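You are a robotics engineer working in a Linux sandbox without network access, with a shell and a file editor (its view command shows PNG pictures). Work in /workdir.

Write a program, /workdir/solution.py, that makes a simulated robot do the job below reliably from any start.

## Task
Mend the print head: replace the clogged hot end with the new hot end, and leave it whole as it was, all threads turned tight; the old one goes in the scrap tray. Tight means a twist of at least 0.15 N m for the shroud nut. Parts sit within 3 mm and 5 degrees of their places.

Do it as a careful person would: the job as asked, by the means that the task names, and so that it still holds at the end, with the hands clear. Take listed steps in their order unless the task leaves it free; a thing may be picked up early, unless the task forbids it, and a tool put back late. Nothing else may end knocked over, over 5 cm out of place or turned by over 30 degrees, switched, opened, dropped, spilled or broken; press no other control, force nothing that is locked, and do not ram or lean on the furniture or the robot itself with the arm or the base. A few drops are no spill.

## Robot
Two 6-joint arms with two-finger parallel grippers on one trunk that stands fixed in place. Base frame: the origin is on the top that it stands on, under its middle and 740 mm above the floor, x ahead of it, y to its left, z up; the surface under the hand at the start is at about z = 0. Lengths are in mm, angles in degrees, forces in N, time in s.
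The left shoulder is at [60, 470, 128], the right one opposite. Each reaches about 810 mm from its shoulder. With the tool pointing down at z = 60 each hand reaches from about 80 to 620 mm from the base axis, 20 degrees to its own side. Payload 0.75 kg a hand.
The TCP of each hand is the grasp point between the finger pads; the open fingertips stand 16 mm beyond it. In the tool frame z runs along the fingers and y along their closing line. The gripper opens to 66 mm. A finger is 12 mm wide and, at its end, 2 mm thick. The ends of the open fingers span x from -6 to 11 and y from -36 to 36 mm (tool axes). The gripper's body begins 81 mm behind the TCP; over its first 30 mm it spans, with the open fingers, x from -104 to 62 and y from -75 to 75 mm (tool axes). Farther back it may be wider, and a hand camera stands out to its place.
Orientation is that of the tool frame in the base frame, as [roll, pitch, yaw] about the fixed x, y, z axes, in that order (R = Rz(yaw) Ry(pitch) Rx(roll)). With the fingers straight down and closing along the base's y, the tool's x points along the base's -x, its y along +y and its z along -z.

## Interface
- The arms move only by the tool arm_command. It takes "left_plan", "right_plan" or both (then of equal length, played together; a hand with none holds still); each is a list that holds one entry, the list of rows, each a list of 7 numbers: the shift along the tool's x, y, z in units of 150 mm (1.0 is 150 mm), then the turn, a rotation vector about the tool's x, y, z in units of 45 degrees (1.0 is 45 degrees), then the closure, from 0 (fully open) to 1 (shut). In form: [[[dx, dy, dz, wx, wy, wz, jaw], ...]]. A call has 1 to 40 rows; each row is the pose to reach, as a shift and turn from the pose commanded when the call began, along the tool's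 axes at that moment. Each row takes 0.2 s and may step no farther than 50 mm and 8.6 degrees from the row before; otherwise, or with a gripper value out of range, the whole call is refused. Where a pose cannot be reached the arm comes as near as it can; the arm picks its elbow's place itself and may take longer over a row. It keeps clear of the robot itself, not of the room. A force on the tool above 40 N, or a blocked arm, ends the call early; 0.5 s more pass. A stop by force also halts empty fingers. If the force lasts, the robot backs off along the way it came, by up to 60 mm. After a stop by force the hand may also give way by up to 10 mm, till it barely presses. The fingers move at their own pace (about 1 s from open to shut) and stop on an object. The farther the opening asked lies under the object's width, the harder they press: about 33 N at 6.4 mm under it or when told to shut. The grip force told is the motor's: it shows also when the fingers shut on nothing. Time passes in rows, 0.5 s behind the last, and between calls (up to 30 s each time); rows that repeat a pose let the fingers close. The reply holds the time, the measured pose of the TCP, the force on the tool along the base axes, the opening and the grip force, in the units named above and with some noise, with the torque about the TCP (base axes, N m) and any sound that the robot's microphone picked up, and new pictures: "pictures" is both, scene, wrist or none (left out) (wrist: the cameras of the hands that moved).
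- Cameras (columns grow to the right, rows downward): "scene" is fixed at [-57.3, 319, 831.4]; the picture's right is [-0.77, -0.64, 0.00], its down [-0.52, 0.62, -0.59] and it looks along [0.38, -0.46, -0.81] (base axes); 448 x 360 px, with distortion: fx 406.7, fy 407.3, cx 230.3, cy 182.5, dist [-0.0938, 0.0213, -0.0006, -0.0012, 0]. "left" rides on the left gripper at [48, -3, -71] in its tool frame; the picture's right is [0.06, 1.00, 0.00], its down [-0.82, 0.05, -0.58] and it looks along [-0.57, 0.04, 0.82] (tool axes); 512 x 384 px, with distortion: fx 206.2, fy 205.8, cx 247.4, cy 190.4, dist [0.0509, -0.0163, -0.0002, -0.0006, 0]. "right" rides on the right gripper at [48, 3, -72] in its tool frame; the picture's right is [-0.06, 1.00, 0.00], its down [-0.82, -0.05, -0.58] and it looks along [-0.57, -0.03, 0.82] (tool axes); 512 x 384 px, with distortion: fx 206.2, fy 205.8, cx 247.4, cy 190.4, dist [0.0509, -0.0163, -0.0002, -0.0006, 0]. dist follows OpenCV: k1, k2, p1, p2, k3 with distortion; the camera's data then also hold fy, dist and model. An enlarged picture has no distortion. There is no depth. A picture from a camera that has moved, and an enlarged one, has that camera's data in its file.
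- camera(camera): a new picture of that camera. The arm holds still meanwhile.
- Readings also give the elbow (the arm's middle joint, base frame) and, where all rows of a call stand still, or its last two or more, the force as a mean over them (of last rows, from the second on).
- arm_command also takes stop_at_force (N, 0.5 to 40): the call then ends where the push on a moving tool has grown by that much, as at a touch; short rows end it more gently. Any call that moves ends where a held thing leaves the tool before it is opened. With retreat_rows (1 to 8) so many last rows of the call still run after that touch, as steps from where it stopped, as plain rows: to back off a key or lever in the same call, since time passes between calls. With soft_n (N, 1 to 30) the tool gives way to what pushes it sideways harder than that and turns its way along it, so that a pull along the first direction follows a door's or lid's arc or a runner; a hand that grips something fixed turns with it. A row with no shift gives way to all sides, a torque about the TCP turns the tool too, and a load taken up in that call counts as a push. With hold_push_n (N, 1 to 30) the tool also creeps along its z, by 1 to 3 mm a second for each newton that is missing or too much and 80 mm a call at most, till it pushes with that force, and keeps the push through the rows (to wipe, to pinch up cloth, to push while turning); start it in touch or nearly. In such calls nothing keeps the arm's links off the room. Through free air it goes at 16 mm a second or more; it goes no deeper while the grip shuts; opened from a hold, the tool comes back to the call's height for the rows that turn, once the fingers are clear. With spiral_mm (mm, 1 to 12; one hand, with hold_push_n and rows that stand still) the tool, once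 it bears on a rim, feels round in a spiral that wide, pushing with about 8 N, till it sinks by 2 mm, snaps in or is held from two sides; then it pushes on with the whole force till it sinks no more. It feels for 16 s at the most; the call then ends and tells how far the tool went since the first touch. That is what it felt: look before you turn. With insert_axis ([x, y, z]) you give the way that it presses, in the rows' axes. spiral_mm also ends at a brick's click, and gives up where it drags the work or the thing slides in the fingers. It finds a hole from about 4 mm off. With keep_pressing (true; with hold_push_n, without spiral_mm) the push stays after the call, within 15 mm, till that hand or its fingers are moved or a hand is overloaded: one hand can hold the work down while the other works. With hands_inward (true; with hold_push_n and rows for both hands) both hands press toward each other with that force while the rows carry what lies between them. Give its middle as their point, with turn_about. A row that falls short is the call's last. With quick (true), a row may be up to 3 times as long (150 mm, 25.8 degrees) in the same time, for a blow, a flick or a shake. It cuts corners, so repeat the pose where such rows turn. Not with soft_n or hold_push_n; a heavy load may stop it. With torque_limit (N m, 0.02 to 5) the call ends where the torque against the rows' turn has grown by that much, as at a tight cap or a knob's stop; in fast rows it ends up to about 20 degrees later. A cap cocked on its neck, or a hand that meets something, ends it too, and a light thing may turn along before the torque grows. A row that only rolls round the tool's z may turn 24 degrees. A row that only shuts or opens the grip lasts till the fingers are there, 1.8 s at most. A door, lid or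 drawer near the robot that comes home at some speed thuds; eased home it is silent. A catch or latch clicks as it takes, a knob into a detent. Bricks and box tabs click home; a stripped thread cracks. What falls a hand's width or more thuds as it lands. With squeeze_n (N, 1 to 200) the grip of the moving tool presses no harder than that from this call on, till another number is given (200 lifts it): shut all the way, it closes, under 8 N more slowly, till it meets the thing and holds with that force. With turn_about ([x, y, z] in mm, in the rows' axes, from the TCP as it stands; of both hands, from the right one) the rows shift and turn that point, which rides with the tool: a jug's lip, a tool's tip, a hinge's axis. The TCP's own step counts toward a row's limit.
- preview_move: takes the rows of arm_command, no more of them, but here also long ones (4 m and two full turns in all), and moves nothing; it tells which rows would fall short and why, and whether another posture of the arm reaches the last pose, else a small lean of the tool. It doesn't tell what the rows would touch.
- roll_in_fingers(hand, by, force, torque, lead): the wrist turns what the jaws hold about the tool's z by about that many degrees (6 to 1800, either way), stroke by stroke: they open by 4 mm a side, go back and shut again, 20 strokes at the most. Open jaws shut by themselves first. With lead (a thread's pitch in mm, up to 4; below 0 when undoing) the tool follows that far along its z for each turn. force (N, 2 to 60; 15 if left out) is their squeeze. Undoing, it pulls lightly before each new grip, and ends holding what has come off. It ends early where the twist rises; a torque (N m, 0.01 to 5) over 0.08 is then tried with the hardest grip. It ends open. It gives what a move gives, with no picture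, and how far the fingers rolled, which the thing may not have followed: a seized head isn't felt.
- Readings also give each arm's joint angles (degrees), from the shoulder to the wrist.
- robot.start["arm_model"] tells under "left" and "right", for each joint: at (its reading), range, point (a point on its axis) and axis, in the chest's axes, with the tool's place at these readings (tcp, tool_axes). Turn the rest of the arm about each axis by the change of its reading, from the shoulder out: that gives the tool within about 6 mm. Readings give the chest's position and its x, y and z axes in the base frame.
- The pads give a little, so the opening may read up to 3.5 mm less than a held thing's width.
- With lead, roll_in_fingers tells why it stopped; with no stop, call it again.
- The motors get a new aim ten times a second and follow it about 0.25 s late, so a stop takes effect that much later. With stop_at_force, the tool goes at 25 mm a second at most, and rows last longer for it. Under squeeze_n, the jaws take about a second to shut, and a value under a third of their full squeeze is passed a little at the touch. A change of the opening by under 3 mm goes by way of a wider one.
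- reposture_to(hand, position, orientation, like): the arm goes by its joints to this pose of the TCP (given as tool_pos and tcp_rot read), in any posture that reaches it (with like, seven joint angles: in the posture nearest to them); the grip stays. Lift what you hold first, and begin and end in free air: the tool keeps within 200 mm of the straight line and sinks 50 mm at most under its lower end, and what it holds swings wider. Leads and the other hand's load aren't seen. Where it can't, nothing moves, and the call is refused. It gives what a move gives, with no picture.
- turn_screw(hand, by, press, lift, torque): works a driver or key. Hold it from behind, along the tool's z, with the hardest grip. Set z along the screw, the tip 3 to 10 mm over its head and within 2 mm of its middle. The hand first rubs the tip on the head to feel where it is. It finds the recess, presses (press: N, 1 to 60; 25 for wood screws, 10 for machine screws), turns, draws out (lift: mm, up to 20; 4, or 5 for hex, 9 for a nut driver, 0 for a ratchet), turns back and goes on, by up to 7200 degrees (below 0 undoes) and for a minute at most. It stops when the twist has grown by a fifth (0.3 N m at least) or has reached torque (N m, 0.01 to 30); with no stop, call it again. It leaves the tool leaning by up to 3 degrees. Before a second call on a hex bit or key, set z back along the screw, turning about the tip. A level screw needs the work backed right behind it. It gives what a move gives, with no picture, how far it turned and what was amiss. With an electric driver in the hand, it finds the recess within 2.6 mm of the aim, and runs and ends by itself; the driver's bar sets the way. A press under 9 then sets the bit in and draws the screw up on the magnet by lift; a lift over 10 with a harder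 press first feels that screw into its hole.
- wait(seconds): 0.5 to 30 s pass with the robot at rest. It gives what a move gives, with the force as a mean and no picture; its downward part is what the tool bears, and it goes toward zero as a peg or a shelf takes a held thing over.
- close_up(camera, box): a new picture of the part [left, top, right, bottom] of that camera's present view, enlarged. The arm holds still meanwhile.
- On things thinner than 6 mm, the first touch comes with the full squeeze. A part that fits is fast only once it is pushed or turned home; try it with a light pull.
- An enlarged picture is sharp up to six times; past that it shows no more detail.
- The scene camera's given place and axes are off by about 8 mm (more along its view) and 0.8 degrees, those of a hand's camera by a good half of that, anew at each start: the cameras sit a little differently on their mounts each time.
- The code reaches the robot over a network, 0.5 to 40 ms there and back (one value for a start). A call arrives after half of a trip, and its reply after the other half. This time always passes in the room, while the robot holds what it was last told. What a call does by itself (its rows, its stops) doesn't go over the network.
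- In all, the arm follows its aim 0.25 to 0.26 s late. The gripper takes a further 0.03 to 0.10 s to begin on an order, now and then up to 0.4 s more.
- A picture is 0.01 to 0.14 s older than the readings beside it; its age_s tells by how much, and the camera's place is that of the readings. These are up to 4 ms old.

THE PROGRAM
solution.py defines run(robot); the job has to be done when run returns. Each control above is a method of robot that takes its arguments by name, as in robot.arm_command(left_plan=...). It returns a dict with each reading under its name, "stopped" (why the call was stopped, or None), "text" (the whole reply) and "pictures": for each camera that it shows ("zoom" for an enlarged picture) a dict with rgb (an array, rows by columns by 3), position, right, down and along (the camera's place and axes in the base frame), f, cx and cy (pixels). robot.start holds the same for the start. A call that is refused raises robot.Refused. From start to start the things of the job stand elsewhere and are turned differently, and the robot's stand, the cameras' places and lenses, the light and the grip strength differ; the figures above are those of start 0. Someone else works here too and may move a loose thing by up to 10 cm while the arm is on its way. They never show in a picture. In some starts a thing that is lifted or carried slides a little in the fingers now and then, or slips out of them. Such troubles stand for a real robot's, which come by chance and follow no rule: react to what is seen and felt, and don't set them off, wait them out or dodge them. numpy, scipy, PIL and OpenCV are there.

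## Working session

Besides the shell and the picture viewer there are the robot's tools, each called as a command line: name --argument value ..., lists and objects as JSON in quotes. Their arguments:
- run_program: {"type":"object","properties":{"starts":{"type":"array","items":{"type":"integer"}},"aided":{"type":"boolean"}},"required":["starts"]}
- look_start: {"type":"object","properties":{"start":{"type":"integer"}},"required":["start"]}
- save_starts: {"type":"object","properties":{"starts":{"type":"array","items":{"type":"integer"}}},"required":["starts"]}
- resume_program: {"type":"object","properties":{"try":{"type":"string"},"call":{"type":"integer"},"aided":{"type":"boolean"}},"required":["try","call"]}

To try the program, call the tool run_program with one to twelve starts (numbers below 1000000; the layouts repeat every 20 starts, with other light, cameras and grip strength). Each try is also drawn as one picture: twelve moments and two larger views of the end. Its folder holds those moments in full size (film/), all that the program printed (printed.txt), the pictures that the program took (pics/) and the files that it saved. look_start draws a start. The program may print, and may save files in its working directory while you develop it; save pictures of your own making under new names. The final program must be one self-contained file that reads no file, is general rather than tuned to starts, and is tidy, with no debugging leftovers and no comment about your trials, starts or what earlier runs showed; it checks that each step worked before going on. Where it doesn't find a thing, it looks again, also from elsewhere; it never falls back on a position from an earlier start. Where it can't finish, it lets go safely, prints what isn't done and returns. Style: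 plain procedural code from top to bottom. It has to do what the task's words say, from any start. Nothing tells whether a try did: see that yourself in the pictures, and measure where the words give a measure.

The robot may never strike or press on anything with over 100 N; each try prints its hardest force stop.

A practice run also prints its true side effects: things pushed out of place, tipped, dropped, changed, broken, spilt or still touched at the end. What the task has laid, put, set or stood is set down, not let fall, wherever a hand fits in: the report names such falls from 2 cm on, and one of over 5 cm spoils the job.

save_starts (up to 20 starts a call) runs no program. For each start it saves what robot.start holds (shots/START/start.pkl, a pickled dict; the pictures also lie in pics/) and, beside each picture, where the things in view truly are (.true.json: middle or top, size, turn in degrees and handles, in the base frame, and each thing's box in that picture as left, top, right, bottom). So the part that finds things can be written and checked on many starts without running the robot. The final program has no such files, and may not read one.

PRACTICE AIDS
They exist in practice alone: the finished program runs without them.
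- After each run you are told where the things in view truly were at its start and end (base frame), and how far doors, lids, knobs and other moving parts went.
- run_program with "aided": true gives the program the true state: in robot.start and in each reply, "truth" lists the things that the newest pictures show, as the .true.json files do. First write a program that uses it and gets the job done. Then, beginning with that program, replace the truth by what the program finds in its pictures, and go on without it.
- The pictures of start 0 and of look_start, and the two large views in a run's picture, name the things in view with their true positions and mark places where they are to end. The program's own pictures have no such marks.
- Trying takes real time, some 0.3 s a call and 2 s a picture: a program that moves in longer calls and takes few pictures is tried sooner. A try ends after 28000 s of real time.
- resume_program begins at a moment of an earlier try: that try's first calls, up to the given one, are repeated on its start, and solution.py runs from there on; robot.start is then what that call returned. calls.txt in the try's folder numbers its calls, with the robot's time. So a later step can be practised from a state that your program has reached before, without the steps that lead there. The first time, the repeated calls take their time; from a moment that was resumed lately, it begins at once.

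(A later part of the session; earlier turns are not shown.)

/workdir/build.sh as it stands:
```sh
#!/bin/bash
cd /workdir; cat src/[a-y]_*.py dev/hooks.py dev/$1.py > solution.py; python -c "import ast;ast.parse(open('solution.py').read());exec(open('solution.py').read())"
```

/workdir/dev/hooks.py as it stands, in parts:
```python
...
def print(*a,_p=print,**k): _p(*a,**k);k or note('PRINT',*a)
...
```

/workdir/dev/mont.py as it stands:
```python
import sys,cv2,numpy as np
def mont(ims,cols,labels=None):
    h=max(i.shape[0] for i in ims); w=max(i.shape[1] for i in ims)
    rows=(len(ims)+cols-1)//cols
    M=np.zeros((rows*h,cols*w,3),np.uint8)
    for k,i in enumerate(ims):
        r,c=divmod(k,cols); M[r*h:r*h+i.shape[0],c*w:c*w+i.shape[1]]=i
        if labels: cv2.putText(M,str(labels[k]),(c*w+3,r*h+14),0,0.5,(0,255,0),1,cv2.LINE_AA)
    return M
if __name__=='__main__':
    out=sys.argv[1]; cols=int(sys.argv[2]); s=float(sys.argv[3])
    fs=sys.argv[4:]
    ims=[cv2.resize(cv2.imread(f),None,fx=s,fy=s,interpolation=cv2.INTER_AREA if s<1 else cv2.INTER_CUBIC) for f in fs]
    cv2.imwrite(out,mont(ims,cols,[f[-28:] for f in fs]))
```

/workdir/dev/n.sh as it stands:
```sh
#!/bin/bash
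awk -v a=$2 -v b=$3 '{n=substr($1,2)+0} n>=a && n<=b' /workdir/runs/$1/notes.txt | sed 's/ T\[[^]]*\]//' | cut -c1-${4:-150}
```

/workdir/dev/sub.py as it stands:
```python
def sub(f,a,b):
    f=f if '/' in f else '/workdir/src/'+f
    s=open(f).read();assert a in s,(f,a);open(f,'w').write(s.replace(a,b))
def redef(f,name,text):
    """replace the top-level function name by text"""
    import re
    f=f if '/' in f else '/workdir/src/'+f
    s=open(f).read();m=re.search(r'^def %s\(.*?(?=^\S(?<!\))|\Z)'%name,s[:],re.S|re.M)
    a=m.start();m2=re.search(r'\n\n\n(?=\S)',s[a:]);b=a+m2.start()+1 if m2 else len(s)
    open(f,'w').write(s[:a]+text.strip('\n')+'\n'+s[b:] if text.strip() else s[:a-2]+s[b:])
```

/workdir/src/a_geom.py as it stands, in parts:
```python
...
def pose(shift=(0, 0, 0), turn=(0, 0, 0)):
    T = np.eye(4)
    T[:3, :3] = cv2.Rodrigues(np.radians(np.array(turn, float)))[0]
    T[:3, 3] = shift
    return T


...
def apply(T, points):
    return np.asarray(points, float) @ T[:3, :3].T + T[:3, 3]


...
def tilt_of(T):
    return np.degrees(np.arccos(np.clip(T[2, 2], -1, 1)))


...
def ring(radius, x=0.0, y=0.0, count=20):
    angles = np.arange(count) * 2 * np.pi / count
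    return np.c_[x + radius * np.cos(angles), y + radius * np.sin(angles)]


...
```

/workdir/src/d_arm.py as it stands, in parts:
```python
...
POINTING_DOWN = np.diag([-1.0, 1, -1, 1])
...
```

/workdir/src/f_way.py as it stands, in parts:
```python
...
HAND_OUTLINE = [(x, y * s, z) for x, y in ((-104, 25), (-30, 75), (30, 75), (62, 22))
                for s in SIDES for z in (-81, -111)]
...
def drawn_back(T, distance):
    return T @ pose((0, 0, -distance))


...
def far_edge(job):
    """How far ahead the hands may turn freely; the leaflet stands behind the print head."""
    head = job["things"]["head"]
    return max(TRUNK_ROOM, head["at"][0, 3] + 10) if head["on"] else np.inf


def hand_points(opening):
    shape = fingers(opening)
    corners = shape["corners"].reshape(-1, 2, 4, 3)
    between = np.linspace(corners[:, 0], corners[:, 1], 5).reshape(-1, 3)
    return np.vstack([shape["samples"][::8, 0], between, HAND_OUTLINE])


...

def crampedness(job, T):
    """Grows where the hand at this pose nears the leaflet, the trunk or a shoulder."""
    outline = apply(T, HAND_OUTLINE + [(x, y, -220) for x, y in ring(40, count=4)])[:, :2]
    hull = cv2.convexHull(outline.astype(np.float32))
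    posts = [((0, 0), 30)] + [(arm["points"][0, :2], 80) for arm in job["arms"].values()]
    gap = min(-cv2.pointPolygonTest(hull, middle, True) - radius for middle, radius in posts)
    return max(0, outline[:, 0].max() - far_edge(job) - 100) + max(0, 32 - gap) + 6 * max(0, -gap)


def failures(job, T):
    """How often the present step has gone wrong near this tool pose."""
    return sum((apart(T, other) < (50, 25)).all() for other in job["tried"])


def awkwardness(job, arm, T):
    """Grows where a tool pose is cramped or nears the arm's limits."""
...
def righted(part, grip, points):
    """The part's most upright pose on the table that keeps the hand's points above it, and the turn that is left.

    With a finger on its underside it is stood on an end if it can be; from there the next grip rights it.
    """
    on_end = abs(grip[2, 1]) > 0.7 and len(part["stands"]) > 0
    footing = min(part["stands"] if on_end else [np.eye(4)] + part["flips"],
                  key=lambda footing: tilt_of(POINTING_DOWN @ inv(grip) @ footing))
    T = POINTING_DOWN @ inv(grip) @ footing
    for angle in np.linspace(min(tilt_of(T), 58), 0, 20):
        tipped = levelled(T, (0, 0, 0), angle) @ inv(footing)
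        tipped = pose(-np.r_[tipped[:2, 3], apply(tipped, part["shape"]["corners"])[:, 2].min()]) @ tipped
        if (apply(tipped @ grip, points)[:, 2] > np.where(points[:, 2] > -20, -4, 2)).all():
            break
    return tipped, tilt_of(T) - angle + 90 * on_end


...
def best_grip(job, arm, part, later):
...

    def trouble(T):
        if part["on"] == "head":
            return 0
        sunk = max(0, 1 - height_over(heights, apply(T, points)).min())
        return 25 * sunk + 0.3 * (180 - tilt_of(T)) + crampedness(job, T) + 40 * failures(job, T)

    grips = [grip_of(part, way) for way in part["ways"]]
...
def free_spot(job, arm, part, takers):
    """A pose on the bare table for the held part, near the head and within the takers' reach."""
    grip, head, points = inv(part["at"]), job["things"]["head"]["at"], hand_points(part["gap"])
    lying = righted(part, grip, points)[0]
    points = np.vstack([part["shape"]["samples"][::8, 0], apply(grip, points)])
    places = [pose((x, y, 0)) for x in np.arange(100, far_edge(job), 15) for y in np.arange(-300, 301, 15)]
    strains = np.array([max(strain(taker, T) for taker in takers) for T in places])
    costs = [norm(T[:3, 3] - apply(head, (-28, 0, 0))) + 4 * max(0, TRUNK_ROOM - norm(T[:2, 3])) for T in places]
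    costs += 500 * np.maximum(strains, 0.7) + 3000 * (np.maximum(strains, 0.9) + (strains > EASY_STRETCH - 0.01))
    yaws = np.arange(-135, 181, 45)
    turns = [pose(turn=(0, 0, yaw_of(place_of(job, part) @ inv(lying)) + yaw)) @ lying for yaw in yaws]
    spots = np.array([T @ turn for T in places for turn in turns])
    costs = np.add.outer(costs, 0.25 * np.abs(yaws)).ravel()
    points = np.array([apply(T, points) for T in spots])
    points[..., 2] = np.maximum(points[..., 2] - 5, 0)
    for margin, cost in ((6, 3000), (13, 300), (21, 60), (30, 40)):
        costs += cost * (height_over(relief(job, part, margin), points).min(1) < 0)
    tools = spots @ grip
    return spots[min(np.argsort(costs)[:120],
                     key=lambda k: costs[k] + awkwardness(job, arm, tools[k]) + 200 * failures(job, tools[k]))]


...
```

```bash
cd /workdir; cat dev/b.sh dev/tr.py; grep -n "PRINT\|set_down\|pick_up\|STOP\|SOUND\|find " runs/034_start31/notes.txt | grep -v "torque grew\|nowhere" | cut -c1-170 | sed -n 4,70p
```

```text
#!/bin/bash
/workdir/dev/n.sh $1 $2 $3 ${4:-140} | grep -v "!!\|settle\|head(table)\|NONE$"
from lib import *
L=load(sys.argv[1]);last={}
for i,l in enumerate(L):
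    if not int(sys.argv[3])<=l['call']<=int(sys.argv[4]): continue
    for x in l['truth'] or []:
        k=(tuple(x.get('centre',())),x.get('tilt'))
        if sys.argv[2] in x['name'] and k not in last: last[k]=1;print(i,l['call'],l['tag'],x['centre'],x['yaw'],x['tilt'])
100:[78 177s] pick_up === left right nut on left [ 1.   0.1 19.5] [179.  -16.7  -0.7]
108:[85 189s] set_down === left right nut on table [295.8 163.1   0.6] [ -0.  -0. -64.]
151:[118 263s] pick_up === left left nut on left [ 0.   0.1 20.9] [ -83.9 -158.9    0.6]
159:[126 284s] set_down === left left nut on table [235.7 178.9   0.7] [  -0.     0.  -150.8]
172:[135 297s] pick_up === left shroud on left [ 3.7  0.3 19.6] [179.7  -0.3   0.2]
173:[135 297s] PRINT DROP shroud 0 17
190:[138 302s] !! set_down the shroud has slipped
191:[138 302s] PRINT Setback: the shroud has slipped.
213:[149 334s] find shroud astray [280.4  60.3  40. ] [ 0.5 -1.2 -0. ]
224:[159 350s] pick_up === left shroud on left [ 4.2 -0.1 19.7] [-179.8    0.     0.3]
232:[166 363s] set_down === left shroud on table [132.1 120.2   0.2] [-0.  -0.  -0.5]
245:[175 376s] pick_up === left fan on left [ 3.6  0.4 19.2] [179.9   0.1  -0.1]
253:[182 389s] set_down === left fan on table [280.2 238.2   0.5] [-0.   0.  -0.2]
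266:[191 404s] pick_up === left clamp on left [ 3.   0.4 23.9] [127.3 127.1   0. ]
267:[191 404s] PRINT DROP clamp 14 19
284:[194 409s] !! set_down the clamp has slipped
285:[194 409s] PRINT Setback: the clamp has slipped.
292:[202 423s] find clamp table [174.7 222.    1.9] [0.  0.  4.2]
305:[212 441s] pick_up === left clogged hot end on left [ 3.   0.1 23.8] [-179.9    0.3    0.4]
313:[219 453s] set_down === left clogged hot end on table [191.4 -45.3  -0.9] [-0.  -0.  -0.8]
323:[232 481s] pick_up === right clogged hot end on right [ 2.1  0.5 23.5] [179.8   0.1   0.4]
334:[242 501s] set_down === right clogged hot end on tray [2.6 0.6 4.2] [-0.6  0.3 89.7]
345:[250 515s] pick_up === right new hot end on right [ 3.2  0.3 23.2] [   0.3 -179.8    0.2]
353:[257 531s] set_down === right new hot end on table [177.  -44.1   0.8] [ -0.   -0.  -63.7]
364:[268 552s] pick_up === left new hot end on left [ 2.4 -1.3 23.7] [ -0.2 179.8   0.2]
365:[268 552s] PRINT DROP new hot end 16 21
369:[269 558s] PRINT Setback: the new hot end has slipped.
387:[278 592s] find new hot end astray [278.3  51.   48.6] [-56.9 -20.7  10.1]
399:[288 608s] pick_up === left new hot end on left [  5.3 -10.   11.8] [  -9.4 -122.5 -122.6]
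400:[288 608s] PRINT DROP new hot end 15 30
401:[289 616s] SOUND heard: thud
402:[290 621s] SOUND  of reach, approached as far as the arm can: row 23 (row 23: the arm would meet the robot's body; short by 6.0 mm and 0.0 degrees)
404:[290 621s] !! set_down the left arm fell short
405:[290 621s] PRINT Setback: the left arm fell short.
424:[300 658s] find new hot end astray [271.  148.8  20.5] [-91.7 -10.1   9.6]
435:[309 677s] pick_up === left new hot end on left [ -0.6 -11.5  11.9] [ -41.7 -100.6 -100.9]
460:[321 708s] set_down === left new hot end on astray [116.5 174.5  16.3] [-84.4 -39.1  39.1]
469:[328 730s] pick_up === left new hot end on left [ 3.2 10.9 12.3] [90.2 -0.1  0.2]
480:[338 750s] set_down === left new hot end on table [ 98.1 224.9   3.9] [  0.    0.  -85.3]
490:[352 777s] pick_up === left new hot end on left [ 2.6  0.6 24.4] [  -0.7 -179.9   -0.6]
522:[379 818s] pick_up === left clamp on left [ 4.   0.2 24.7] [-126.6 -127.5    0.3]
553:[407 866s] !! pick_up something is in the fingers' way to the fan
554:[407 866s] PRINT Setback: something is in the fingers' way to the fan.
561:[414 882s] STOP arm_command stopped in row 7 (left hand): the force on the tool passed its limit at 45 N (the readings are from after the 
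563:[414 882s] !! pick_up stopped in row 7 (left hand): the force on the tool passed its limit at 45 N (the readings are from after the stop); the commanded pose is now t
564:[414 882s] PRINT Setback: stopped in row 7 (left hand): the force on the tool passed its limit at 45 N (the readings are from after the stop); the commanded pose is n
577:[429 910s] pick_up === left fan on left [ 2.7 -0.  19.2] [-179.9   -0.3   -0.2]
610:[462 954s] pick_up === left shroud on left [ 3.1 -0.2 20.3] [-179.7    0.     0.3]
636:[483 983s] !! pick_up the left nut lies elsewhere now
637:[483 983s] PRINT Setback: the left nut lies elsewhere now.
648:[493 1008s] pick_up === left left nut on left [ 0.8  0.3 20.2] [  68.9 -166.2   -0.2]
742:[578 1157s] !! pick_up the right nut isn't where it was
743:[578 1157s] PRINT Setback: the right nut isn't where it was.
4651:[1515 6351s] PRINT Not done: tighten the right nut; check the tray.
```

```bash
cd /workdir; (cd dev; python tr.py 034_start31 nut 80 600; python tr.py 034_start31 "cooling" 180 440; python tr.py 034_start31 "new hot" 260 360); dev/b.sh 034_start31 288 322 150 | grep -v measure; dev/b.sh 034_start31 400 429 150
```

```text
29 80 sight_at [307.0, 89.0, 62.0] -90.0 0
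29 80 sight_at [297.0, 167.0, 38.0] -152.0 0
30 85 sight_at [299.0, 165.0, 7.0] -153.0 0
35 121 sight_at [238.0, 181.0, 37.0] 119.0 0
36 126 sight_at [238.0, 181.0, 7.0] 120.0 0
93 295 search [-114.0, 515.0, -733.0] 69.0 180
93 295 search [291.0, 210.0, 7.0] 165.0 0
130 411 sight_at [293.0, 207.0, 7.0] 164.0 0
132 418 sight_at [296.0, 203.0, 7.0] 163.0 0
134 431 sight_at [297.0, 201.0, 7.0] 164.0 0
157 495 sight_at [305.0, 90.0, 94.0] 164.0 0
159 498 sight_at [308.0, 90.0, 81.0] 164.0 0
161 513 sight_at [307.0, 89.0, 67.0] 165.0 0
59 182 sight_at [282.0, 240.0, 5.0] -90.0 0
93 295 search [282.0, 242.0, 5.0] -86.0 0
134 431 sight_at [279.0, 62.0, 72.0] -90.0 0
136 434 sight_at [278.0, 61.0, 60.0] -90.0 0
138 439 sight_at [277.0, 61.0, 59.0] -90.0 0
84 260 sight_at [180.0, -40.0, 11.0] -153.0 0
86 274 search [273.0, 62.0, 46.0] -90.0 58
93 295 search [266.0, 164.0, 11.0] -155.0 90
99 312 sight_at [103.0, 201.0, 48.0] 126.0 147
101 319 sight_at [113.0, 186.0, 11.0] -104.0 90
106 330 sight_at [115.0, 238.0, 39.0] -178.0 36
107 336 sight_at [104.0, 236.0, 11.0] -176.0 0
112 354 sight_at [274.0, 63.0, 64.0] -90.0 0
114 357 sight_at [275.0, 60.0, 58.0] -90.0 1
[288 608s] move l [274.2  54.5  84. ] [ 35.9 -15.2  19.3] err [-1.2  0.4 -4.1] F[-0.3, -0.6, -1.5] op 21.1 ff 32.1
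[288 608s] pick_up === left new hot end on left [  5.3 -10.   11.8] [  -9.4 -122.5 -122.6]
[288 608s] PRINT DROP new hot end 15 30
[289 616s] SOUND heard: thud
[290 621s] SOUND  of reach, approached as far as the arm can: row 23 (row 23: the arm would meet the robot's body; short by 6.0 mm and 0.0 degrees)
[290 621s] PRINT Setback: the left arm fell short.
[293 626s] move l [108.5 239.1 111. ] [-48.4 -41.   72.4] err [ 1.1  2.3 -4. ] F[-1.1, -0.5, -0.1] op 12.1 ff 0.0
[294 632s] move l [169.6 228.  165.1] [  0.1  -0.8 179.8] err [-5.4 -0.7 -4.9] 
[296 636s] move l [172.5 228.9 166.2] [ -0.1   0.2 -90.3] err [-2.5  0.1 -3.8] 
[299 658s] move l [169.1 259.1 188.5] [ -0.2   0.5 -90.3] err [-3.4  0.2 -2.7] 
[300 658s] find new hot end astray [271.  148.8  20.5] [-91.7 -10.1   9.6]
[301 666s] move l [204.5 148.7  82.7] [  3.8 -44.8  12.6] err [ 1.1  1.2 -3.5] 
[303 668s] move l [221.7 149.   62.3] [  5.6 -45.2  13.2] err [ 1.4  2.  -3.8] 
[305 672s] move l [259.6 156.6  25.9] [  5.4 -45.2  13.1] err [ 0.2  1.5 -2. ] 
[306 673s] move l [260.2 155.5  26.4] [  5.  -45.3  13.2] err [ 0.8  0.4 -1.5] 
[307 674s] move l [259.6 155.6  26.7] [  4.8 -45.4  13.3] err [ 0.2  0.5 -1.2] 
[309 677s] move l [259.4 157.   40.9] [  5.4 -45.3  13.4] err [-0.2  1.4 -1.6] F[-0.4, -0.4, -2.4] op 21.1 ff 32.2
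[309 677s] pick_up === left new hot end on left [ -0.6 -11.5  11.9] [ -41.7 -100.6 -100.9]
[311 692s] move l [ 87.2 195.6  59.7] [-46.4 -43.   77.6] err [ 3.4 -0.1 -0.9] 
[314 700s] move l [ 85.8 196.   42.4] [-46.2 -43.1  77.4] err [ 2.   0.3 -1.2] F[1.0, 0.8, -1.6] op 21.1 ff 32.3
[315 702s] move l [ 86.5 194.4  34.1] [-46.7 -44.   75.7] err [ 2.7 -1.3  3.5] F[-2.1, -0.7, 6.9] op 21.1 ff 32.0
[317 706s] move l [ 65.1 196.2  34. ] [-46.4 -44.3  75.9] err [ 2.4 -0.2 -0.1] F[-0.6, -1.9, -1.4] op 33.1 ff 0.0
[318 708s] move l [ 39.  198.2  50.8] [-46.4 -44.8  75.9] err [ 2.9 -0.2 -0.7] 
[321 708s] set_down === left new hot end on astray [116.5 174.5  16.3] [-84.4 -39.1  39.1]
[322 722s] move l [104.7 179.8  81.1] [   0.2   -0.9 -130.1] err [-1.1 -0.1 -0.1] 
[400 856s] move l [303.8  52.8  90.9] [  0.6   0.8 -90.2] err [ 0.5 -0.3 -3.6] 
[401 856s] measure #126 clamp(astray) 0.9 0.89 o0.94 -> [ 0.  -0.5  0.1] [0.2 0.8 0.1]
[402 856s] mount === left clamp on head [ 0.  -0.9 -0.1] [0.2 0.8 0. ]
[402 856s] STEP True
[402 856s] CHECKPOINT bring fan head
[403 862s] move l [275.2 237.7  65.2] [   0.5   -0.7 -179.9] err [-1.5 -0.5  0.7] 
[404 862s] measure #128 fan(table) 0.9 o0.92 -> [0.5 1.7 0.4] [0.1 0.2 3.3]
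[405 864s] move l [276.4 239.8  37.7] [   0.4   -0.3 -176.6] err [-0.8  0.1  0.8] 
[406 864s] measure #129 fan(table) 0.94 o0.96 -> [ 0.3 -0.2 -0.4] [ 0.1  0.2 -0. ]
[407 866s] move l [280.  235.6  30. ] [   1.9   -2.2 -177.6] err [ 2.5 -3.8 10.4] 
[407 866s] PRINT Setback: something is in the fingers' way to the fan.
[408 870s] move l [278.2 236.4 111.9] [   1.6   -1.7 -177.5] err [-1.8  0.8 -3.1] F[-1.1, 0.5, -0.9] op 53.8 ff 0.0
[410 878s] move l [281.7 240.7  60.7] [0.3 0.5 3.2] err [-2.8  0.8 -3.8] 
[411 878s] measure #130 fan(table) 0.94 o0.92 -> [0.1 0.7 0.2] [ 0.3  0.1 -0. ]
[412 880s] move l [282.6 241.1  33.4] [0.4 0.5 3.2] err [-1.9  0.6 -3.4] 
[413 880s] measure #131 fan(table) 0.96 o0.94 -> [-0.1 -0.3 -0.2] [ 0.3 -0.1 -0. ]
[414 882s] STOP arm_command stopped in row 7 (left hand): the force on the tool passed its limit at 45 N (the readings are from after the 
[414 882s] PRINT Setback: stopped in row 7 (left hand): the force on the tool passed its limit at 45 N (the readings are from after the stop); the com
[415 886s] move l [285.7 243.1 116.3] [-1.2 -0.8  2.9] err [0.3 5.4 1.3] F[0.1, 0.4, -0.6] op 53.8 ff 0.0
[417 894s] move l [278.6 244.   65.5] [   0.1   -0.2 -176.4] err [1.2 4.1 1. ] 
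[418 894s] measure #132 fan(table) 0.9 o0.94 -> [-0.5 -0.   0.3] [0.1 0.2 0.1]
[419 896s] move l [277.1 242.9  37.6] [   0.1   -0.  -176.2] err [0.2 3.  0.8] 
[420 896s] measure #133 fan(table) 0.95 o0.92 -> [ 0.4 -0.3 -0.2] [0.1 0.2 0. ]
[421 898s] move l [277.2 241.5  20.5] [  -0.1   -0.3 -176.8] err [-0.1  1.9  0.9] 
[425 903s] move l [276.6 242.2  19.9] [  -0.1    0.1 -176.5] err [-0.7  2.6  0.3] 
[426 905s] move l [276.9 242.   19.4] [  -0.1    0.3 -176.7] err [-0.5  2.4 -0.2] 
[427 906s] move l [277.5 239.8  19.7] [   0.1   -0.  -176.7] err [0.2 0.2 0.1] 
[429 910s] move l [278.6 239.8  33.6] [   0.5   -0.5 -176.6] err [0.6 0.2 1.8] F[-0.3, 0.0, -0.9] op 38.6 ff 32.0
[429 910s] pick_up === left fan on left [ 2.7 -0.  19.2] [-179.9   -0.3   -0.2]
```

```bash
cd /workdir; (cd dev; python tr.py 034_start25 leaflet 0 900; python tr.py 034_start25 cooling 0 900| head -8;  python tr.py 034_start25 nut 380 900 | head -40); grep -n "PRINT\|set_down\|pick_up\|STOP\|SOUND\|find " runs/034_start25/notes.txt | grep -v "torque grew\|nowhere\|!!" | cut -c1-150 | sed -n 12,70p
```

```text
0 2 calibrate_camera [400.0, 5.0, 133.0] -94.0 0
115 353 sight_at [413.0, 4.0, 133.0] -93.0 0
0 2 calibrate_camera [179.0, 60.0, 46.0] -90.0 0
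59 184 sight_at [122.0, 256.0, 36.0] -90.0 1
60 189 sight_at [121.0, 252.0, 5.0] -90.0 0
126 405 search [195.0, 155.0, 12.0] -147.0 21
131 419 sight_at [106.0, 256.0, 35.0] -147.0 0
132 424 sight_at [106.0, 254.0, 5.0] -148.0 0
135 433 sight_at [174.0, 61.0, 75.0] -180.0 0
137 436 sight_at [174.0, 61.0, 62.0] -180.0 0
122 384 sight_at [119.0, 178.0, 7.0] 12.0 0
122 384 sight_at [181.0, 177.0, 7.0] -172.0 0
126 405 search [182.0, 178.0, 9.0] -170.0 21
131 419 sight_at [180.0, 180.0, 7.0] -171.0 0
153 499 search [94.0, 214.0, 7.0] 56.0 180
170 533 sight_at [321.0, 366.0, 10.0] -80.0 45
170 533 sight_at [178.0, 168.0, 7.0] -172.0 0
189 582 sight_at [322.0, 363.0, 7.0] -38.0 0
203 616 search [176.0, 171.0, 7.0] -172.0 0
219 651 sight_at [113.0, 180.0, 37.0] -38.0 0
220 656 sight_at [115.0, 178.0, 7.0] -38.0 0
223 666 sight_at [206.0, 91.0, 93.0] -39.0 0
225 669 sight_at [206.0, 90.0, 82.0] -38.0 0
227 678 sight_at [207.0, 89.0, 67.0] -38.0 0
233 720 sight_at [207.0, 89.0, 62.0] -33.0 0
245 759 sight_at [207.0, 33.0, 97.0] -172.0 0
247 762 sight_at [209.0, 30.0, 83.0] -172.0 0
249 774 sight_at [207.0, 31.0, 67.0] -172.0 0
255 827 sight_at [207.0, 31.0, 62.0] -176.0 0
238:[199 404s] pick_up === left clamp on left [ 2.7  0.3 22.7] [127.2 126.8   0.4]
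246:[206 417s] set_down === left clamp on table [191.6 -32.2   0.6] [ 0.  -0.  91.4]
269:[227 445s] pick_up === right clogged hot end on right [ 2.7  0.  23.9] [180.   -0.1   0.3]
280:[236 461s] set_down === right clogged hot end on tray [-0.2  2.4  4.1] [ 0.  -0.2 90.4]
291:[243 472s] pick_up === right new hot end on right [ 2.8  0.5 25. ] [179.8  -0.1  -0.2]
329:[276 525s] pick_up === left clamp on left [ 4.   0.5 24.2] [-126.8 -127.1    0.5]
330:[276 525s] PRINT DROP clamp 12 24
334:[277 530s] PRINT Setback: the clamp has slipped.
341:[285 541s] find clamp astray [196.3 -51.9   5.7] [ 59.1  74.4 -59. ]
350:[292 557s] pick_up === left clamp on left [ 6.2 -8.2 13.7] [-76.7 -56.2 -56.1]
359:[301 572s] set_down === left clamp on astray [200.1 151.2   6.3] [ 66.2  71.9 -64.7]
369:[309 588s] pick_up === left clamp on left [ 2.3 -9.  12.1] [-76.7 -55.8 -56.2]
378:[318 602s] set_down === left clamp on astray [127.8 153.1   7. ] [ 66.2  71.6 -66. ]
391:[331 626s] pick_up === left clamp on left [ 3.4  7.8 12.3] [ 48.3 -94.9  95. ]
399:[338 642s] set_down === left clamp on astray [148.5 163.7  37. ] [90.4  3.7  1.9]
409:[346 658s] pick_up === left clamp on left [-2.  -0.3 18.5] [-105.9  107.2  -34.8]
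417:[353 674s] set_down === left clamp on table [166.1 -49.6   1.1] [  0.    0.  -88.5]
426:[363 693s] pick_up === left clamp on left [ 3.5 -0.1 23.4] [-127.2 -127.     0.1]
459:[398 751s] pick_up === left fan on left [ 3.7 -1.4 19.7] [-179.5    0.     0.7]
460:[398 751s] PRINT DROP fan 13 19
464:[399 756s] PRINT Setback: the fan has slipped.
475:[408 776s] find fan astray [191.7 159.9   6. ] [17.2  5.  32.2]
484:[417 791s] pick_up === left fan on left [ 4.7  0.1 17.7] [-117.9 -117.8   18.5]
492:[424 804s] set_down === left fan on table [103.4 254.2  -1.7] [ 0.  -0.  33.5]
501:[431 817s] pick_up === left fan on left [ 3.5 -0.2 18.5] [179.8   0.1   0.1]
532:[465 863s] pick_up === left shroud on left [ 3.3 -0.7 20.6] [-179.7   -0.8    0.2]
562:[493 905s] pick_up === left left nut on left [ 0.2 -0.2 19.8] [-127.2  127.3   -0.2]
563:[493 905s] PRINT DROP left nut 6 16
567:[494 909s] PRINT Setback: the left nut has slipped.
633:[522 1029s] find left nut astray [ 88.4 214.1  11.6] [-111.5 -140.2    1.6]
642:[530 1041s] pick_up === left left nut on left [5.2 0.  6.7] [  21.1   -8.9 -133.9]
643:[530 1041s] PRINT DROP left nut 25 40
661:[534 1055s] PRINT Setback: the left nut has slipped.
715:[559 1163s] find left nut astray [317.  368.8   2.3] [-62.9   1.8 143.1]
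716:[561 1171s] SOUND ut of reach, approached as far as the arm can: row 5 (row 5: the arm would meet the robot's body; short by 6.0 mm and 9.0 degree
719:[561 1171s] PRINT Setback: the left arm fell short.
723:[565 1178s] SOUND ut of reach, approached as far as the arm can: row 3 (row 3: the arm would meet the robot's body; short by 5.0 mm and 0.0 degree
726:[565 1178s] PRINT Setback: the left arm fell short.
737:[578 1204s] pick_up === left left nut on left [ 8.1  0.6 23. ] [  58.8 -142.3  -14.2]
738:[578 1204s] PRINT DROP left nut 2 26
756:[583 1222s] PRINT Setback: the left nut has slipped.
800:[600 1300s] find left nut table [174.6 171.4  -0.6] [ -0.   -0.  144.3]
809:[610 1315s] pick_up === left left nut on left [ 0.3  0.6 19.7] [127.1 127.1  -1.1]
810:[610 1315s] PRINT DROP left nut 0 13
814:[611 1319s] PRINT Setback: the left nut has slipped.
877:[637 1414s] find left nut table [312.6 366.9  -1.5] [  0.   -0.  143.8]
886:[649 1435s] pick_up === left left nut on left [-0.  -0.6 19.6] [-58.9 143.3 -14.7]
894:[656 1450s] set_down === left left nut on table [112.4 177.6  -0.6] [ -0.   -0.  143.1]
903:[664 1462s] pick_up === left left nut on left [ 1.2  0.  20.2] [-127.2  127.2   -0.4]
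1008:[757 1621s] pick_up === left right nut on left [-0.3 -0.1 21.3] [166.  -68.2  -0.2]
1101:[852 1789s] find tray table [  30.2 -168.4   -2. ] [  0.   -0.  -32.1]
1117:[857 1816s] find clogged hot end tray [-1.8  0.9  2.2] [ 1.3 -0.1 90.5]
1124:[861 1829s] PRINT The print head is mended.
```

```bash
cd /workdir/dev; cat > t51.py <<'EOF'
from lib import *
import re
L=pose((400,5,0),(0,0,-4))
pts=np.vstack([hand_points(30),[(x,y,z) for x,y in ring(35,count=8) for z in(-150,-220)]])
for l in open('../runs/034_start25/notes.txt'):
    m=re.match(r'\[(\d+) \d+s\] move (.) \[([^]]*)\] \[([^]]*)\] (.*)',l)
    if m and 280<int(m[1])<355:
        T=pose(np.array(m[3].split(),float),np.array(m[4].split(),float))@POINTING_DOWN
        q=apply(inv(L)@T,pts);q=q[(np.abs(q[:,1])<210)&(q[:,2]<268)]
        d=((q[:,0]+97)*.866-q[:,2]*.5).max() if len(q) else -999
        print(m[1],T[:3,3].round(),'wrist',apply(T,(0,0,-200)).round(),'lean %.0f'%(180-tilt_of(T)),'%.0f'%d,m[5][:50])
EOF
python t51.py | awk 'NR%1==0' | cut -c1-130
```

```text
281 [204.  61. 167.] wrist [204.  60. 367.] lean 0 -122 err [-1.8 -0.  -2.6] 
284 [203.  91. 192.] wrist [202.  90. 391.] lean 0 -177 err [-0.6  0.2 -0.9] 
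286 [212. -56.  78.] wrist [270. -41. 269.] lean 17 -69 err [-1.1 -0.5  1.6] 
288 [205. -59.  53.] wrist [265. -44. 243.] lean 18 -61 err [-0.9 -0.4  1.8] 
290 [197. -61.  22.] wrist [256. -47. 213.] lean 18 -53 err [-0.1  0.   0.7] 
292 [198. -62.  30.] wrist [257. -49. 221.] lean 18 -56 err [ 1.1 -1.1 -4.4] F[3.1, -7.7, 0.2] T[0.12, -0.
293 [150. 153.  71.] wrist [ -5. 116. 193.] lean 52 -156 err [ 1.8 -0.7 -0.1] 
295 [146. 154.  55.] wrist [-12. 116. 171.] lean 54 -152 err [ 1.1  1.2 -0.6] F[0.9, 0.8, -0.5] T[-0.02, 0.
296 [146. 153.  43.] wrist [-14. 116. 157.] lean 55 -146 err [ 1.4 -0.5  4. ] F[-0.4, 1.5, 6.6] T[0.1, -0.0
298 [119. 148.  61.] wrist [-41. 110. 175.] lean 55 -178 err [ 0.4  0.9 -0.9] 
302 [220. 142.  78.] wrist [279. 147. 269.] lean 17 -74 err [-0.1 -2.5  2.1] 
304 [208. 141.  52.] wrist [271. 147. 242.] lean 18 -70 err [-0.7 -2.2  1.9] 
306 [200. 141.  20.] wrist [263. 145. 210.] lean 18 -61 err [ 1.2 -2.2  0.8] 
307 [200. 142.  20.] wrist [262. 147. 209.] lean 18 -61 err [ 0.4 -0.4 -0. ] 
309 [200. 141.  32.] wrist [262. 146. 222.] lean 18 -67 err [-0.1 -0.9  0.7] F[-0.1, 0.3, -0.8] T[0.02, -0
310 [ 93. 142.  71.] wrist [-72. 127. 184.] lean 56 -207 err [ 3.4  1.6 -1.1] 
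312 [ 90. 143.  54.] wrist [-74. 128. 167.] lean 55 -200 err [ 1.1  1.6 -1.7] F[-0.3, -1.3, -1.8] T[0.01, -
313 [ 92. 142.  42.] wrist [-74. 129. 154.] lean 56 -193 err [2.4 0.8 3.9] F[-0.5, 2.1, 7.7] T[0.09, -0.08,
315 [ 64. 141.  59.] wrist [-101.  127.  171.] lean 56 -225 err [ 1.4  1.  -0.4] 
320 [179. 146.  74.] wrist [296. 157. 235.] lean 36 -36 err [-0.  -2.8  2.8] 
322 [161. 144.  52.] wrist [274. 154. 217.] lean 35 -43 err [ 1.1 -3.6  1.8] 
324 [160. 145.  51.] wrist [271. 154. 217.] lean 34 -45 err [ 1.3 -2.1  0.3] 
326 [137. 145.  17.] wrist [251. 154. 182.] lean 35 -46 err [ 0.9 -0.1  1.1] 
328 [138. 142.  17.] wrist [250. 152. 183.] lean 34 -46 err [ 1.5 -3.1  1.2] 
329 [137. 146.  16.] wrist [250. 154. 181.] lean 35 -46 err [ 0.2  0.2 -0. ] 
331 [138. 145.  29.] wrist [251. 153. 194.] lean 35 -51 err [ 0.8 -1.   0.8] F[-0.3, -0.5, -1.6] T[0.0, 0.
332 [140. 159.  76.] wrist [-23. 147. 192.] lean 55 -170 err [ 2.3  2.1 -0.5] 
334 [136. 155.  60.] wrist [-31. 144. 169.] lean 57 -165 err [ 0.3 -1.8  0.3] F[0.2, -0.9, -1.0] T[0.02, -0
335 [137. 155.  47.] wrist [-31. 145. 154.] lean 58 -158 err [ 1.3 -1.   4.4] F[0.1, 2.8, 7.7] T[0.1, -0.04
337 [110. 154.  64.] wrist [-59. 143. 171.] lean 58 -190 err [ 0.6  0.  -0.1] 
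339 [154.  90.  89.] wrist [166. -67. 214.] lean 52 -117 err [-0.3 -1.2  2.2] 
341 [149. 114.  70.] wrist [158. -47. 188.] lean 54 -113 err [-0.4 -1.2 -2.9] 
343 [147. 147.  46.] wrist [157. -14. 164.] lean 54 -104 err [ 0.3 -1.3 -1.8] 
344 [147. 148.  48.] wrist [156. -13. 166.] lean 54 -105 err [-0.3  0.  -0. ] 
346 [147. 147.  60.] wrist [157. -13. 179.] lean 53 -111 err [-0.  -1.1  0.6] F[0.9, -2.2, -0.5] T[0.13, -0
347 [180. -46.  49.] wrist [298. -41. 210.] lean 36 -11 err [-4.1 -1.5  2.6] 
349 [177. -48.  32.] wrist [292. -43. 195.] lean 35 -6 err [-7.4 -3.9  3.1] F[0.8, -8.2, 3.3] T[0.01, -0.
350 [175. -49.  17.] wrist [291. -43. 179.] lean 36 -0 err [-9.1 -4.6  5.1] F[-0.4, -6.3, 6.5] T[-0.01, -
352 [195. -50.  45.] wrist [310. -43. 208.] lean 35 2 err [-0.1 -0.9  0.8] 
```

```bash
cd /workdir; python - <<'EOF'
import sys;sys.path.insert(0,'dev')
from sub import sub,redef
redef('f_way.py','crampedness','''
def crampedness(job, T):
    """Grows where the hand at this pose nears the trunk, a shoulder or the leaflet, which leans away."""
    outline = apply(T, HAND_OUTLINE + [(x, y, -220) for x, y in ring(40, count=4)])
    hull = cv2.convexHull(outline[:, :2].astype(np.float32))
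    posts = [((0, 0), 30)] + [(arm["points"][0, :2], 80) for arm in job["arms"].values()]
    gap = min(-cv2.pointPolygonTest(hull, middle, True) - radius for middle, radius in posts)
    return max(0, 32 - gap) + 6 * max(0, -gap) + max(0, (outline @ (1, 0, -0.4)).max() - far_edge(job) - 58)
''')
sub('f_way.py','''    tools = spots @ grip
    return spots[min(np.argsort(costs)[:120],
                     key=lambda k: costs[k] + awkwardness(job, arm, tools[k]) + 200 * failures(job, tools[k]))]
''','''
    def trouble(T):
        return awkwardness(job, arm, T) + 4 * crampedness(job, drawn_back(T, 34)) + 200 * failures(job, T)

    return spots[min(np.argsort(costs)[:200], key=lambda k: costs[k] + trouble(spots[k] @ grip))]
''')
sub('f_way.py','''    return tipped, tilt_of(T) - angle + 90 * on_end
''','''    left_over = tilt_of(T) - angle
    return tipped, 90 + 3 * left_over if on_end else left_over
''')
sub('f_way.py','keeps the hand\'s points above it, and the turn that is left.','keeps the hand\'s points above it, and the work that is left.')
EOF
./build.sh x11
```

```text
(no output)
```

run_program --starts '[45,43,50,57,55,59]' --aided true

```text
start 45: the program ran to its end; ended at 1253 s after 632 calls; force stops 0; side effects: none; picture: runs/035_start45/film.png
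truly, at the start (base frame, mm): new hot end middle [195.0, -86.0, 11.0], turned -82.0 degrees; neck clamp middle [207.0, 60.0, 43.0], turned -90.0 degrees; cooling fan middle [179.0, 60.0, 46.0], turned -90.0 degrees; fan shroud middle [182.0, 60.0, 46.0], turned -90.0 degrees; shroud nut middle [207.0, 89.0, 62.0], turned -90.0 degrees; shroud nut middle [207.0, 31.0, 62.0], turned -90.0 degrees; clogged hot end middle [175.0, 60.0, 29.0], turned -90.0 degrees; scrap top [30.0, -167.0, 4.0], turned 147.0 degrees; leaflet middle [400.0, 5.0, 133.0], turned -94.0 degrees; scrap tray middle [30.0, -167.0, 12.0], turned 147.0 degrees
truly, at the end (base frame, mm): new hot end middle [175.0, 60.0, 29.0], turned -90.0 degrees; neck clamp middle [207.0, 60.0, 43.0], turned -90.0 degrees; cooling fan middle [179.0, 60.0, 46.0], turned -90.0 degrees; fan shroud middle [182.0, 60.0, 46.0], turned -90.0 degrees; shroud nut middle [207.0, 89.0, 62.0], turned 76.0 degrees; shroud nut middle [207.0, 31.0, 62.0], turned -17.0 degrees; clogged hot end middle [30.0, -169.0, 15.0], turned 147.0 degrees; scrap top [25.0, -173.0, 4.0], turned 147.0 degrees; scrap tray middle [25.0, -173.0, 12.0], turned 147.0 degrees; leaflet middle [400.0, 5.0, 133.0], turned -94.0 degrees
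Setback: the new hot end has slipped.
Setback: the new hot end lies elsewhere now.
Setback: the new hot end has slipped.
Setback: the new hot end lies elsewhere now.
Setback: the new hot end has slipped.
Setback: the shroud has slipped.
Setback: the shroud has slipped.
Setback: the right nut lies elsewhere now.
The print head is mended.

start 43: the program ran to its end; ended at 6996 s after 1579 calls; force stops 0; side effects: ph clogged was dropped, not set down; picture: runs/035_start43/film.png
truly, at the start (base frame, mm): new hot end middle [354.0, 105.0, 11.0], turned -20.0 degrees; neck clamp middle [257.0, 60.0, 43.0], turned -90.0 degrees; cooling fan middle [229.0, 60.0, 46.0], turned -90.0 degrees; fan shroud middle [232.0, 60.0, 46.0], turned -90.0 degrees; shroud nut middle [257.0, 89.0, 62.0], turned -90.0 degrees; shroud nut middle [257.0, 31.0, 62.0], turned -90.0 degrees; clogged hot end middle [225.0, 60.0, 29.0], turned -90.0 degrees; scrap top [263.0, -162.0, 4.0], turned 163.0 degrees; scrap tray middle [263.0, -162.0, 12.0], turned 163.0 degrees; leaflet middle [516.0, -8.0, 133.0], turned -89.0 degrees
truly, at the end (base frame, mm): new hot end middle [354.0, 105.0, 11.0], turned -20.0 degrees; neck clamp middle [179.0, 297.0, 8.0], turned 48.0 degrees; cooling fan middle [149.0, 223.0, 5.0], turned -90.0 degrees; fan shroud middle [252.0, 251.0, 9.0], turned -90.0 degrees; shroud nut middle [124.0, 150.0, 7.0], turned 176.0 degrees; shroud nut middle [219.0, 186.0, 10.0], turned -167.0 degrees; clogged hot end middle [127.0, -50.0, 11.0], turned 67.0 degrees; scrap top [263.0, -162.0, 4.0], turned 163.0 degrees; scrap tray middle [263.0, -162.0, 12.0], turned 163.0 degrees
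Setback: the right nut has slipped.
Setback: the left nut has slipped.
Setback: the left nut has slipped.
Setback: the left nut lies elsewhere now.
Setback: the left nut lies elsewhere now.
Setback: the clamp has slipped.
Setback: the left arm fell short.
Setback: stopped in row 9 (left hand): the held thing left the tool; the commanded pose is now the measured one.
Setback: something is in the fingers' way to the clogged hot end.
Setback: the clogged hot end lies elsewhere now.
Setback: the clogged hot end has slipped.
Setback: the clogged hot end is nowhere to be seen.
Setback: the clogged hot end is nowhere to be seen.
Setback: the clogged hot end is nowhere to be seen.
Setback: the clogged hot end is nowhere to be seen.
Setback: the clogged hot end is nowhere to be seen.
Setback: the clogged hot end is nowhere to be seen.
Setback: the clogged hot end is nowhere to be seen.
Setback: the clogged hot end is nowhere to be seen.
Setback: the clogged hot end is nowhere to be seen.
Setback: the clogged hot end is nowhere to be seen.
Setback: the clogged hot end is nowhere to be seen.
Setback: the clogged hot end is nowhere to be seen.
Setback: the clogged hot end is nowhere to be seen.
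Setback: the clogged hot end is nowhere to be seen.
Setback: the clogged hot end is nowhere to be seen.
Setback: the clogged hot end is nowhere to be seen.
Not done: put the clogged hot end in the tray; fit the new hot end; fit the clamp; fit the fan; fit the shroud; tighten the left nut; tighten the right nut; check the tray.

start 50: the program ran to its end; ended at 6467 s after 1712 calls; force stops 0; side effects: none; picture: runs/035_start50/film.png
truly, at the start (base frame, mm): new hot end middle [419.0, 156.0, 11.0], turned -5.0 degrees; neck clamp middle [307.0, 60.0, 43.0], turned -90.0 degrees; cooling fan middle [279.0, 60.0, 46.0], turned -90.0 degrees; fan shroud middle [282.0, 60.0, 46.0], turned -90.0 degrees; shroud nut middle [307.0, 89.0, 62.0], turned -90.0 degrees; shroud nut middle [307.0, 31.0, 62.0], turned -90.0 degrees; clogged hot end middle [275.0, 60.0, 29.0], turned -90.0 degrees; scrap top [317.0, -275.0, 4.0], turned -127.0 degrees; scrap tray middle [317.0, -275.0, 12.0], turned -127.0 degrees; leaflet middle [584.0, 1.0, 133.0], turned -91.0 degrees
truly, at the end (base frame, mm): new hot end middle [275.0, 60.0, 29.0], turned -90.0 degrees; neck clamp middle [307.0, 60.0, 43.0], turned -90.0 degrees; cooling fan middle [279.0, 60.0, 46.0], turned -180.0 degrees; fan shroud middle [283.0, 60.0, 46.0], turned -90.0 degrees; shroud nut middle [307.0, 89.0, 62.0], turned -42.0 degrees; shroud nut middle [307.0, 31.0, 62.0], turned 136.0 degrees; clogged hot end middle [315.0, -273.0, 15.0], turned -47.0 degrees; scrap top [318.0, -274.0, 4.0], turned -127.0 degrees; scrap tray middle [318.0, -274.0, 12.0], turned -127.0 degrees
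Setback: the shroud has slipped.
Setback: stopped in row 9 (left hand): the held thing left the tool; the commanded pose is now the measured one.
Setback: the fan has slipped.
Setback: the fan lies elsewhere now.
Setback: the fan has slipped.
Setback: the clogged hot end has slipped.
Setback: the clogged hot end has slipped.
Setback: the clogged hot end has slipped.
Setback: the clogged hot end is nowhere to be seen.
Setback: the clogged hot end is nowhere to be seen.
Setback: the clogged hot end is nowhere to be seen.
Setback: the clogged hot end is nowhere to be seen.
Setback: the clogged hot end is nowhere to be seen.
Setback: the clogged hot end is nowhere to be seen.
Setback: the clogged hot end is nowhere to be seen.
Setback: the clogged hot end is nowhere to be seen.
Setback: the clogged hot end is nowhere to be seen.
Setback: the clogged hot end is nowhere to be seen.
Setback: the clogged hot end is nowhere to be seen.
The print head is mended.

start 57: the program ran to its end; ended at 10581 s after 2028 calls; force stops 0; side effects: none; picture: runs/035_start57/film.png
truly, at the start (base frame, mm): new hot end middle [433.0, 62.0, 11.0], turned 157.0 degrees; neck clamp middle [357.0, 60.0, 43.0], turned -90.0 degrees; cooling fan middle [329.0, 60.0, 46.0], turned -90.0 degrees; fan shroud middle [332.0, 60.0, 46.0], turned -90.0 degrees; shroud nut middle [357.0, 89.0, 62.0], turned -90.0 degrees; shroud nut middle [357.0, 31.0, 62.0], turned -90.0 degrees; clogged hot end middle [325.0, 60.0, 29.0], turned -90.0 degrees; scrap top [155.0, -101.0, 4.0], turned -142.0 degrees; scrap tray middle [155.0, -101.0, 12.0], turned -142.0 degrees; leaflet middle [577.0, 139.0, 133.0], turned -89.0 degrees
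truly, at the end (base frame, mm): new hot end middle [433.0, 62.0, 11.0], turned 157.0 degrees; neck clamp middle [344.0, 238.0, 8.0], turned -45.0 degrees; cooling fan middle [165.0, 133.0, 5.0], turned -111.0 degrees; fan shroud middle [255.0, 190.0, 9.0], turned -90.0 degrees; shroud nut middle [211.0, 85.0, 7.0], turned -10.0 degrees; shroud nut middle [331.0, 173.0, 7.0], turned 166.0 degrees; clogged hot end middle [181.0, -130.0, 23.0], turned -41.0 degrees; scrap top [155.0, -101.0, 4.0], turned -142.0 degrees; scrap tray middle [155.0, -101.0, 12.0], turned -142.0 degrees; leaflet middle [577.0, 139.0, 133.0], turned -89.0 degrees
Setback: the fan has slipped.
Setback: the clogged hot end has slipped.
Setback: the clogged hot end is nowhere to be seen.
Setback: the clogged hot end is nowhere to be seen.
Setback: the clogged hot end is nowhere to be seen.
Setback: the clogged hot end is nowhere to be seen.
Setback: the clogged hot end is nowhere to be seen.
Setback: the clogged hot end is nowhere to be seen.
Setback: the clogged hot end is nowhere to be seen.
Setback: the clogged hot end is nowhere to be seen.
Setback: the clogged hot end is nowhere to be seen.
Setback: the clogged hot end is nowhere to be seen.
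Setback: the clogged hot end is nowhere to be seen.
Setback: the clogged hot end is nowhere to be seen.
Setback: the clogged hot end is nowhere to be seen.
Setback: the clogged hot end is nowhere to be seen.
Setback: the clogged hot end is nowhere to be seen.
Setback: the clogged hot end is nowhere to be seen.
Setback: the clogged hot end is nowhere to be seen.
Setback: the clogged hot end is nowhere to be seen.
Setback: the clogged hot end is nowhere to be seen.
Not done: put the clogged hot end in the tray; fit the new hot end; fit the clamp; fit the fan; fit the shroud; tighten the left nut; tighten the right nut; check the tray.

start 55: the program ran to its end; ended at 8030 s after 1746 calls; force stops 0; side effects: none; picture: runs/035_start55/film.png
truly, at the start (base frame, mm): new hot end middle [351.0, 27.0, 11.0], turned 25.0 degrees; neck clamp middle [257.0, 60.0, 43.0], turned -90.0 degrees; cooling fan middle [229.0, 60.0, 46.0], turned -90.0 degrees; fan shroud middle [232.0, 60.0, 46.0], turned -90.0 degrees; shroud nut middle [257.0, 89.0, 62.0], turned -90.0 degrees; shroud nut middle [257.0, 31.0, 62.0], turned -90.0 degrees; clogged hot end middle [225.0, 60.0, 29.0], turned -90.0 degrees; scrap top [189.0, -295.0, 4.0], turned -79.0 degrees; leaflet middle [529.0, 84.0, 133.0], turned -89.0 degrees; scrap tray middle [189.0, -295.0, 12.0], turned -79.0 degrees
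truly, at the end (base frame, mm): new hot end middle [351.0, 27.0, 11.0], turned 25.0 degrees; neck clamp middle [254.0, 182.0, 8.0], turned -45.0 degrees; cooling fan middle [163.0, 242.0, 5.0], turned -90.0 degrees; fan shroud middle [252.0, 255.0, 9.0], turned -89.0 degrees; shroud nut middle [105.0, 179.0, 7.0], turned -144.0 degrees; shroud nut middle [210.0, 180.0, 7.0], turned -169.0 degrees; clogged hot end middle [281.0, -136.0, 11.0], turned -142.0 degrees; scrap top [189.0, -295.0, 4.0], turned -79.0 degrees; scrap tray middle [189.0, -295.0, 12.0], turned -79.0 degrees; leaflet middle [529.0, 84.0, 133.0], turned -89.0 degrees
Setback: the right nut has slipped.
Setback: the right nut has slipped.
Setback: the left nut has slipped.
Setback: the fan has slipped.
Setback: stopped in row 13 (right hand): the held thing left the tool; the commanded pose is now the measured one.
Setback: the clogged hot end is nowhere to be seen.
Setback: the clogged hot end is nowhere to be seen.
Setback: the clogged hot end is nowhere to be seen.
Setback: the clogged hot end has slipped.
Setback: the clogged hot end is nowhere to be seen.
Setback: the clogged hot end is nowhere to be seen.
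Setback: the clogged hot end is nowhere to be seen.
Setback: the clogged hot end has slipped.
Setback: the clogged hot end is nowhere to be seen.
Setback: the clogged hot end is nowhere to be seen.
Setback: the clogged hot end is nowhere to be seen.
Setback: the clogged hot end is nowhere to be seen.
Setback: the clogged hot end is nowhere to be seen.
Setback: the clogged hot end is nowhere to be seen.
Setback: the clogged hot end is nowhere to be seen.
Setback: the clogged hot end is nowhere to be seen.
Setback: the clogged hot end is nowhere to be seen.
Setback: the clogged hot end is nowhere to be seen.
Setback: the clogged hot end is nowhere to be seen.
Not done: put the clogged hot end in the tray; fit the new hot end; fit the clamp; fit the fan; fit the shroud; tighten the left nut; tighten the right nut; check the tray.

start 59: the program ran to its end; ended at 1258 s after 656 calls; force stops 0; side effects: none; picture: runs/035_start59/film.png
truly, at the start (base frame, mm): new hot end middle [125.0, -89.0, 11.0], turned -45.0 degrees; neck clamp middle [307.0, 60.0, 43.0], turned -90.0 degrees; cooling fan middle [279.0, 60.0, 46.0], turned -90.0 degrees; fan shroud middle [282.0, 60.0, 46.0], turned -90.0 degrees; shroud nut middle [307.0, 89.0, 62.0], turned -90.0 degrees; shroud nut middle [307.0, 31.0, 62.0], turned -90.0 degrees; clogged hot end middle [275.0, 60.0, 29.0], turned -90.0 degrees; scrap top [329.0, -262.0, 4.0], turned -85.0 degrees; leaflet middle [524.0, 185.0, 133.0], turned -92.0 degrees; scrap tray middle [329.0, -262.0, 12.0], turned -85.0 degrees
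truly, at the end (base frame, mm): new hot end middle [275.0, 60.0, 29.0], turned -90.0 degrees; neck clamp middle [307.0, 60.0, 43.0], turned -90.0 degrees; cooling fan middle [279.0, 60.0, 46.0], turned -90.0 degrees; fan shroud middle [283.0, 60.0, 46.0], turned -90.0 degrees; shroud nut middle [307.0, 89.0, 62.0], turned -44.0 degrees; shroud nut middle [307.0, 31.0, 62.0], turned 118.0 degrees; clogged hot end middle [325.0, -261.0, 15.0], turned -85.0 degrees; scrap top [329.0, -261.0, 4.0], turned -85.0 degrees; scrap tray middle [329.0, -261.0, 12.0], turned -85.0 degrees; leaflet middle [524.0, 185.0, 133.0], turned -92.0 degrees
Setback: the clamp has slipped.
Setback: the clamp has slipped.
Setback: the clamp has slipped.
Setback: the fan has slipped.
Setback: the fan has slipped.
Setback: the right nut lies elsewhere now.
The print head is mended.
```

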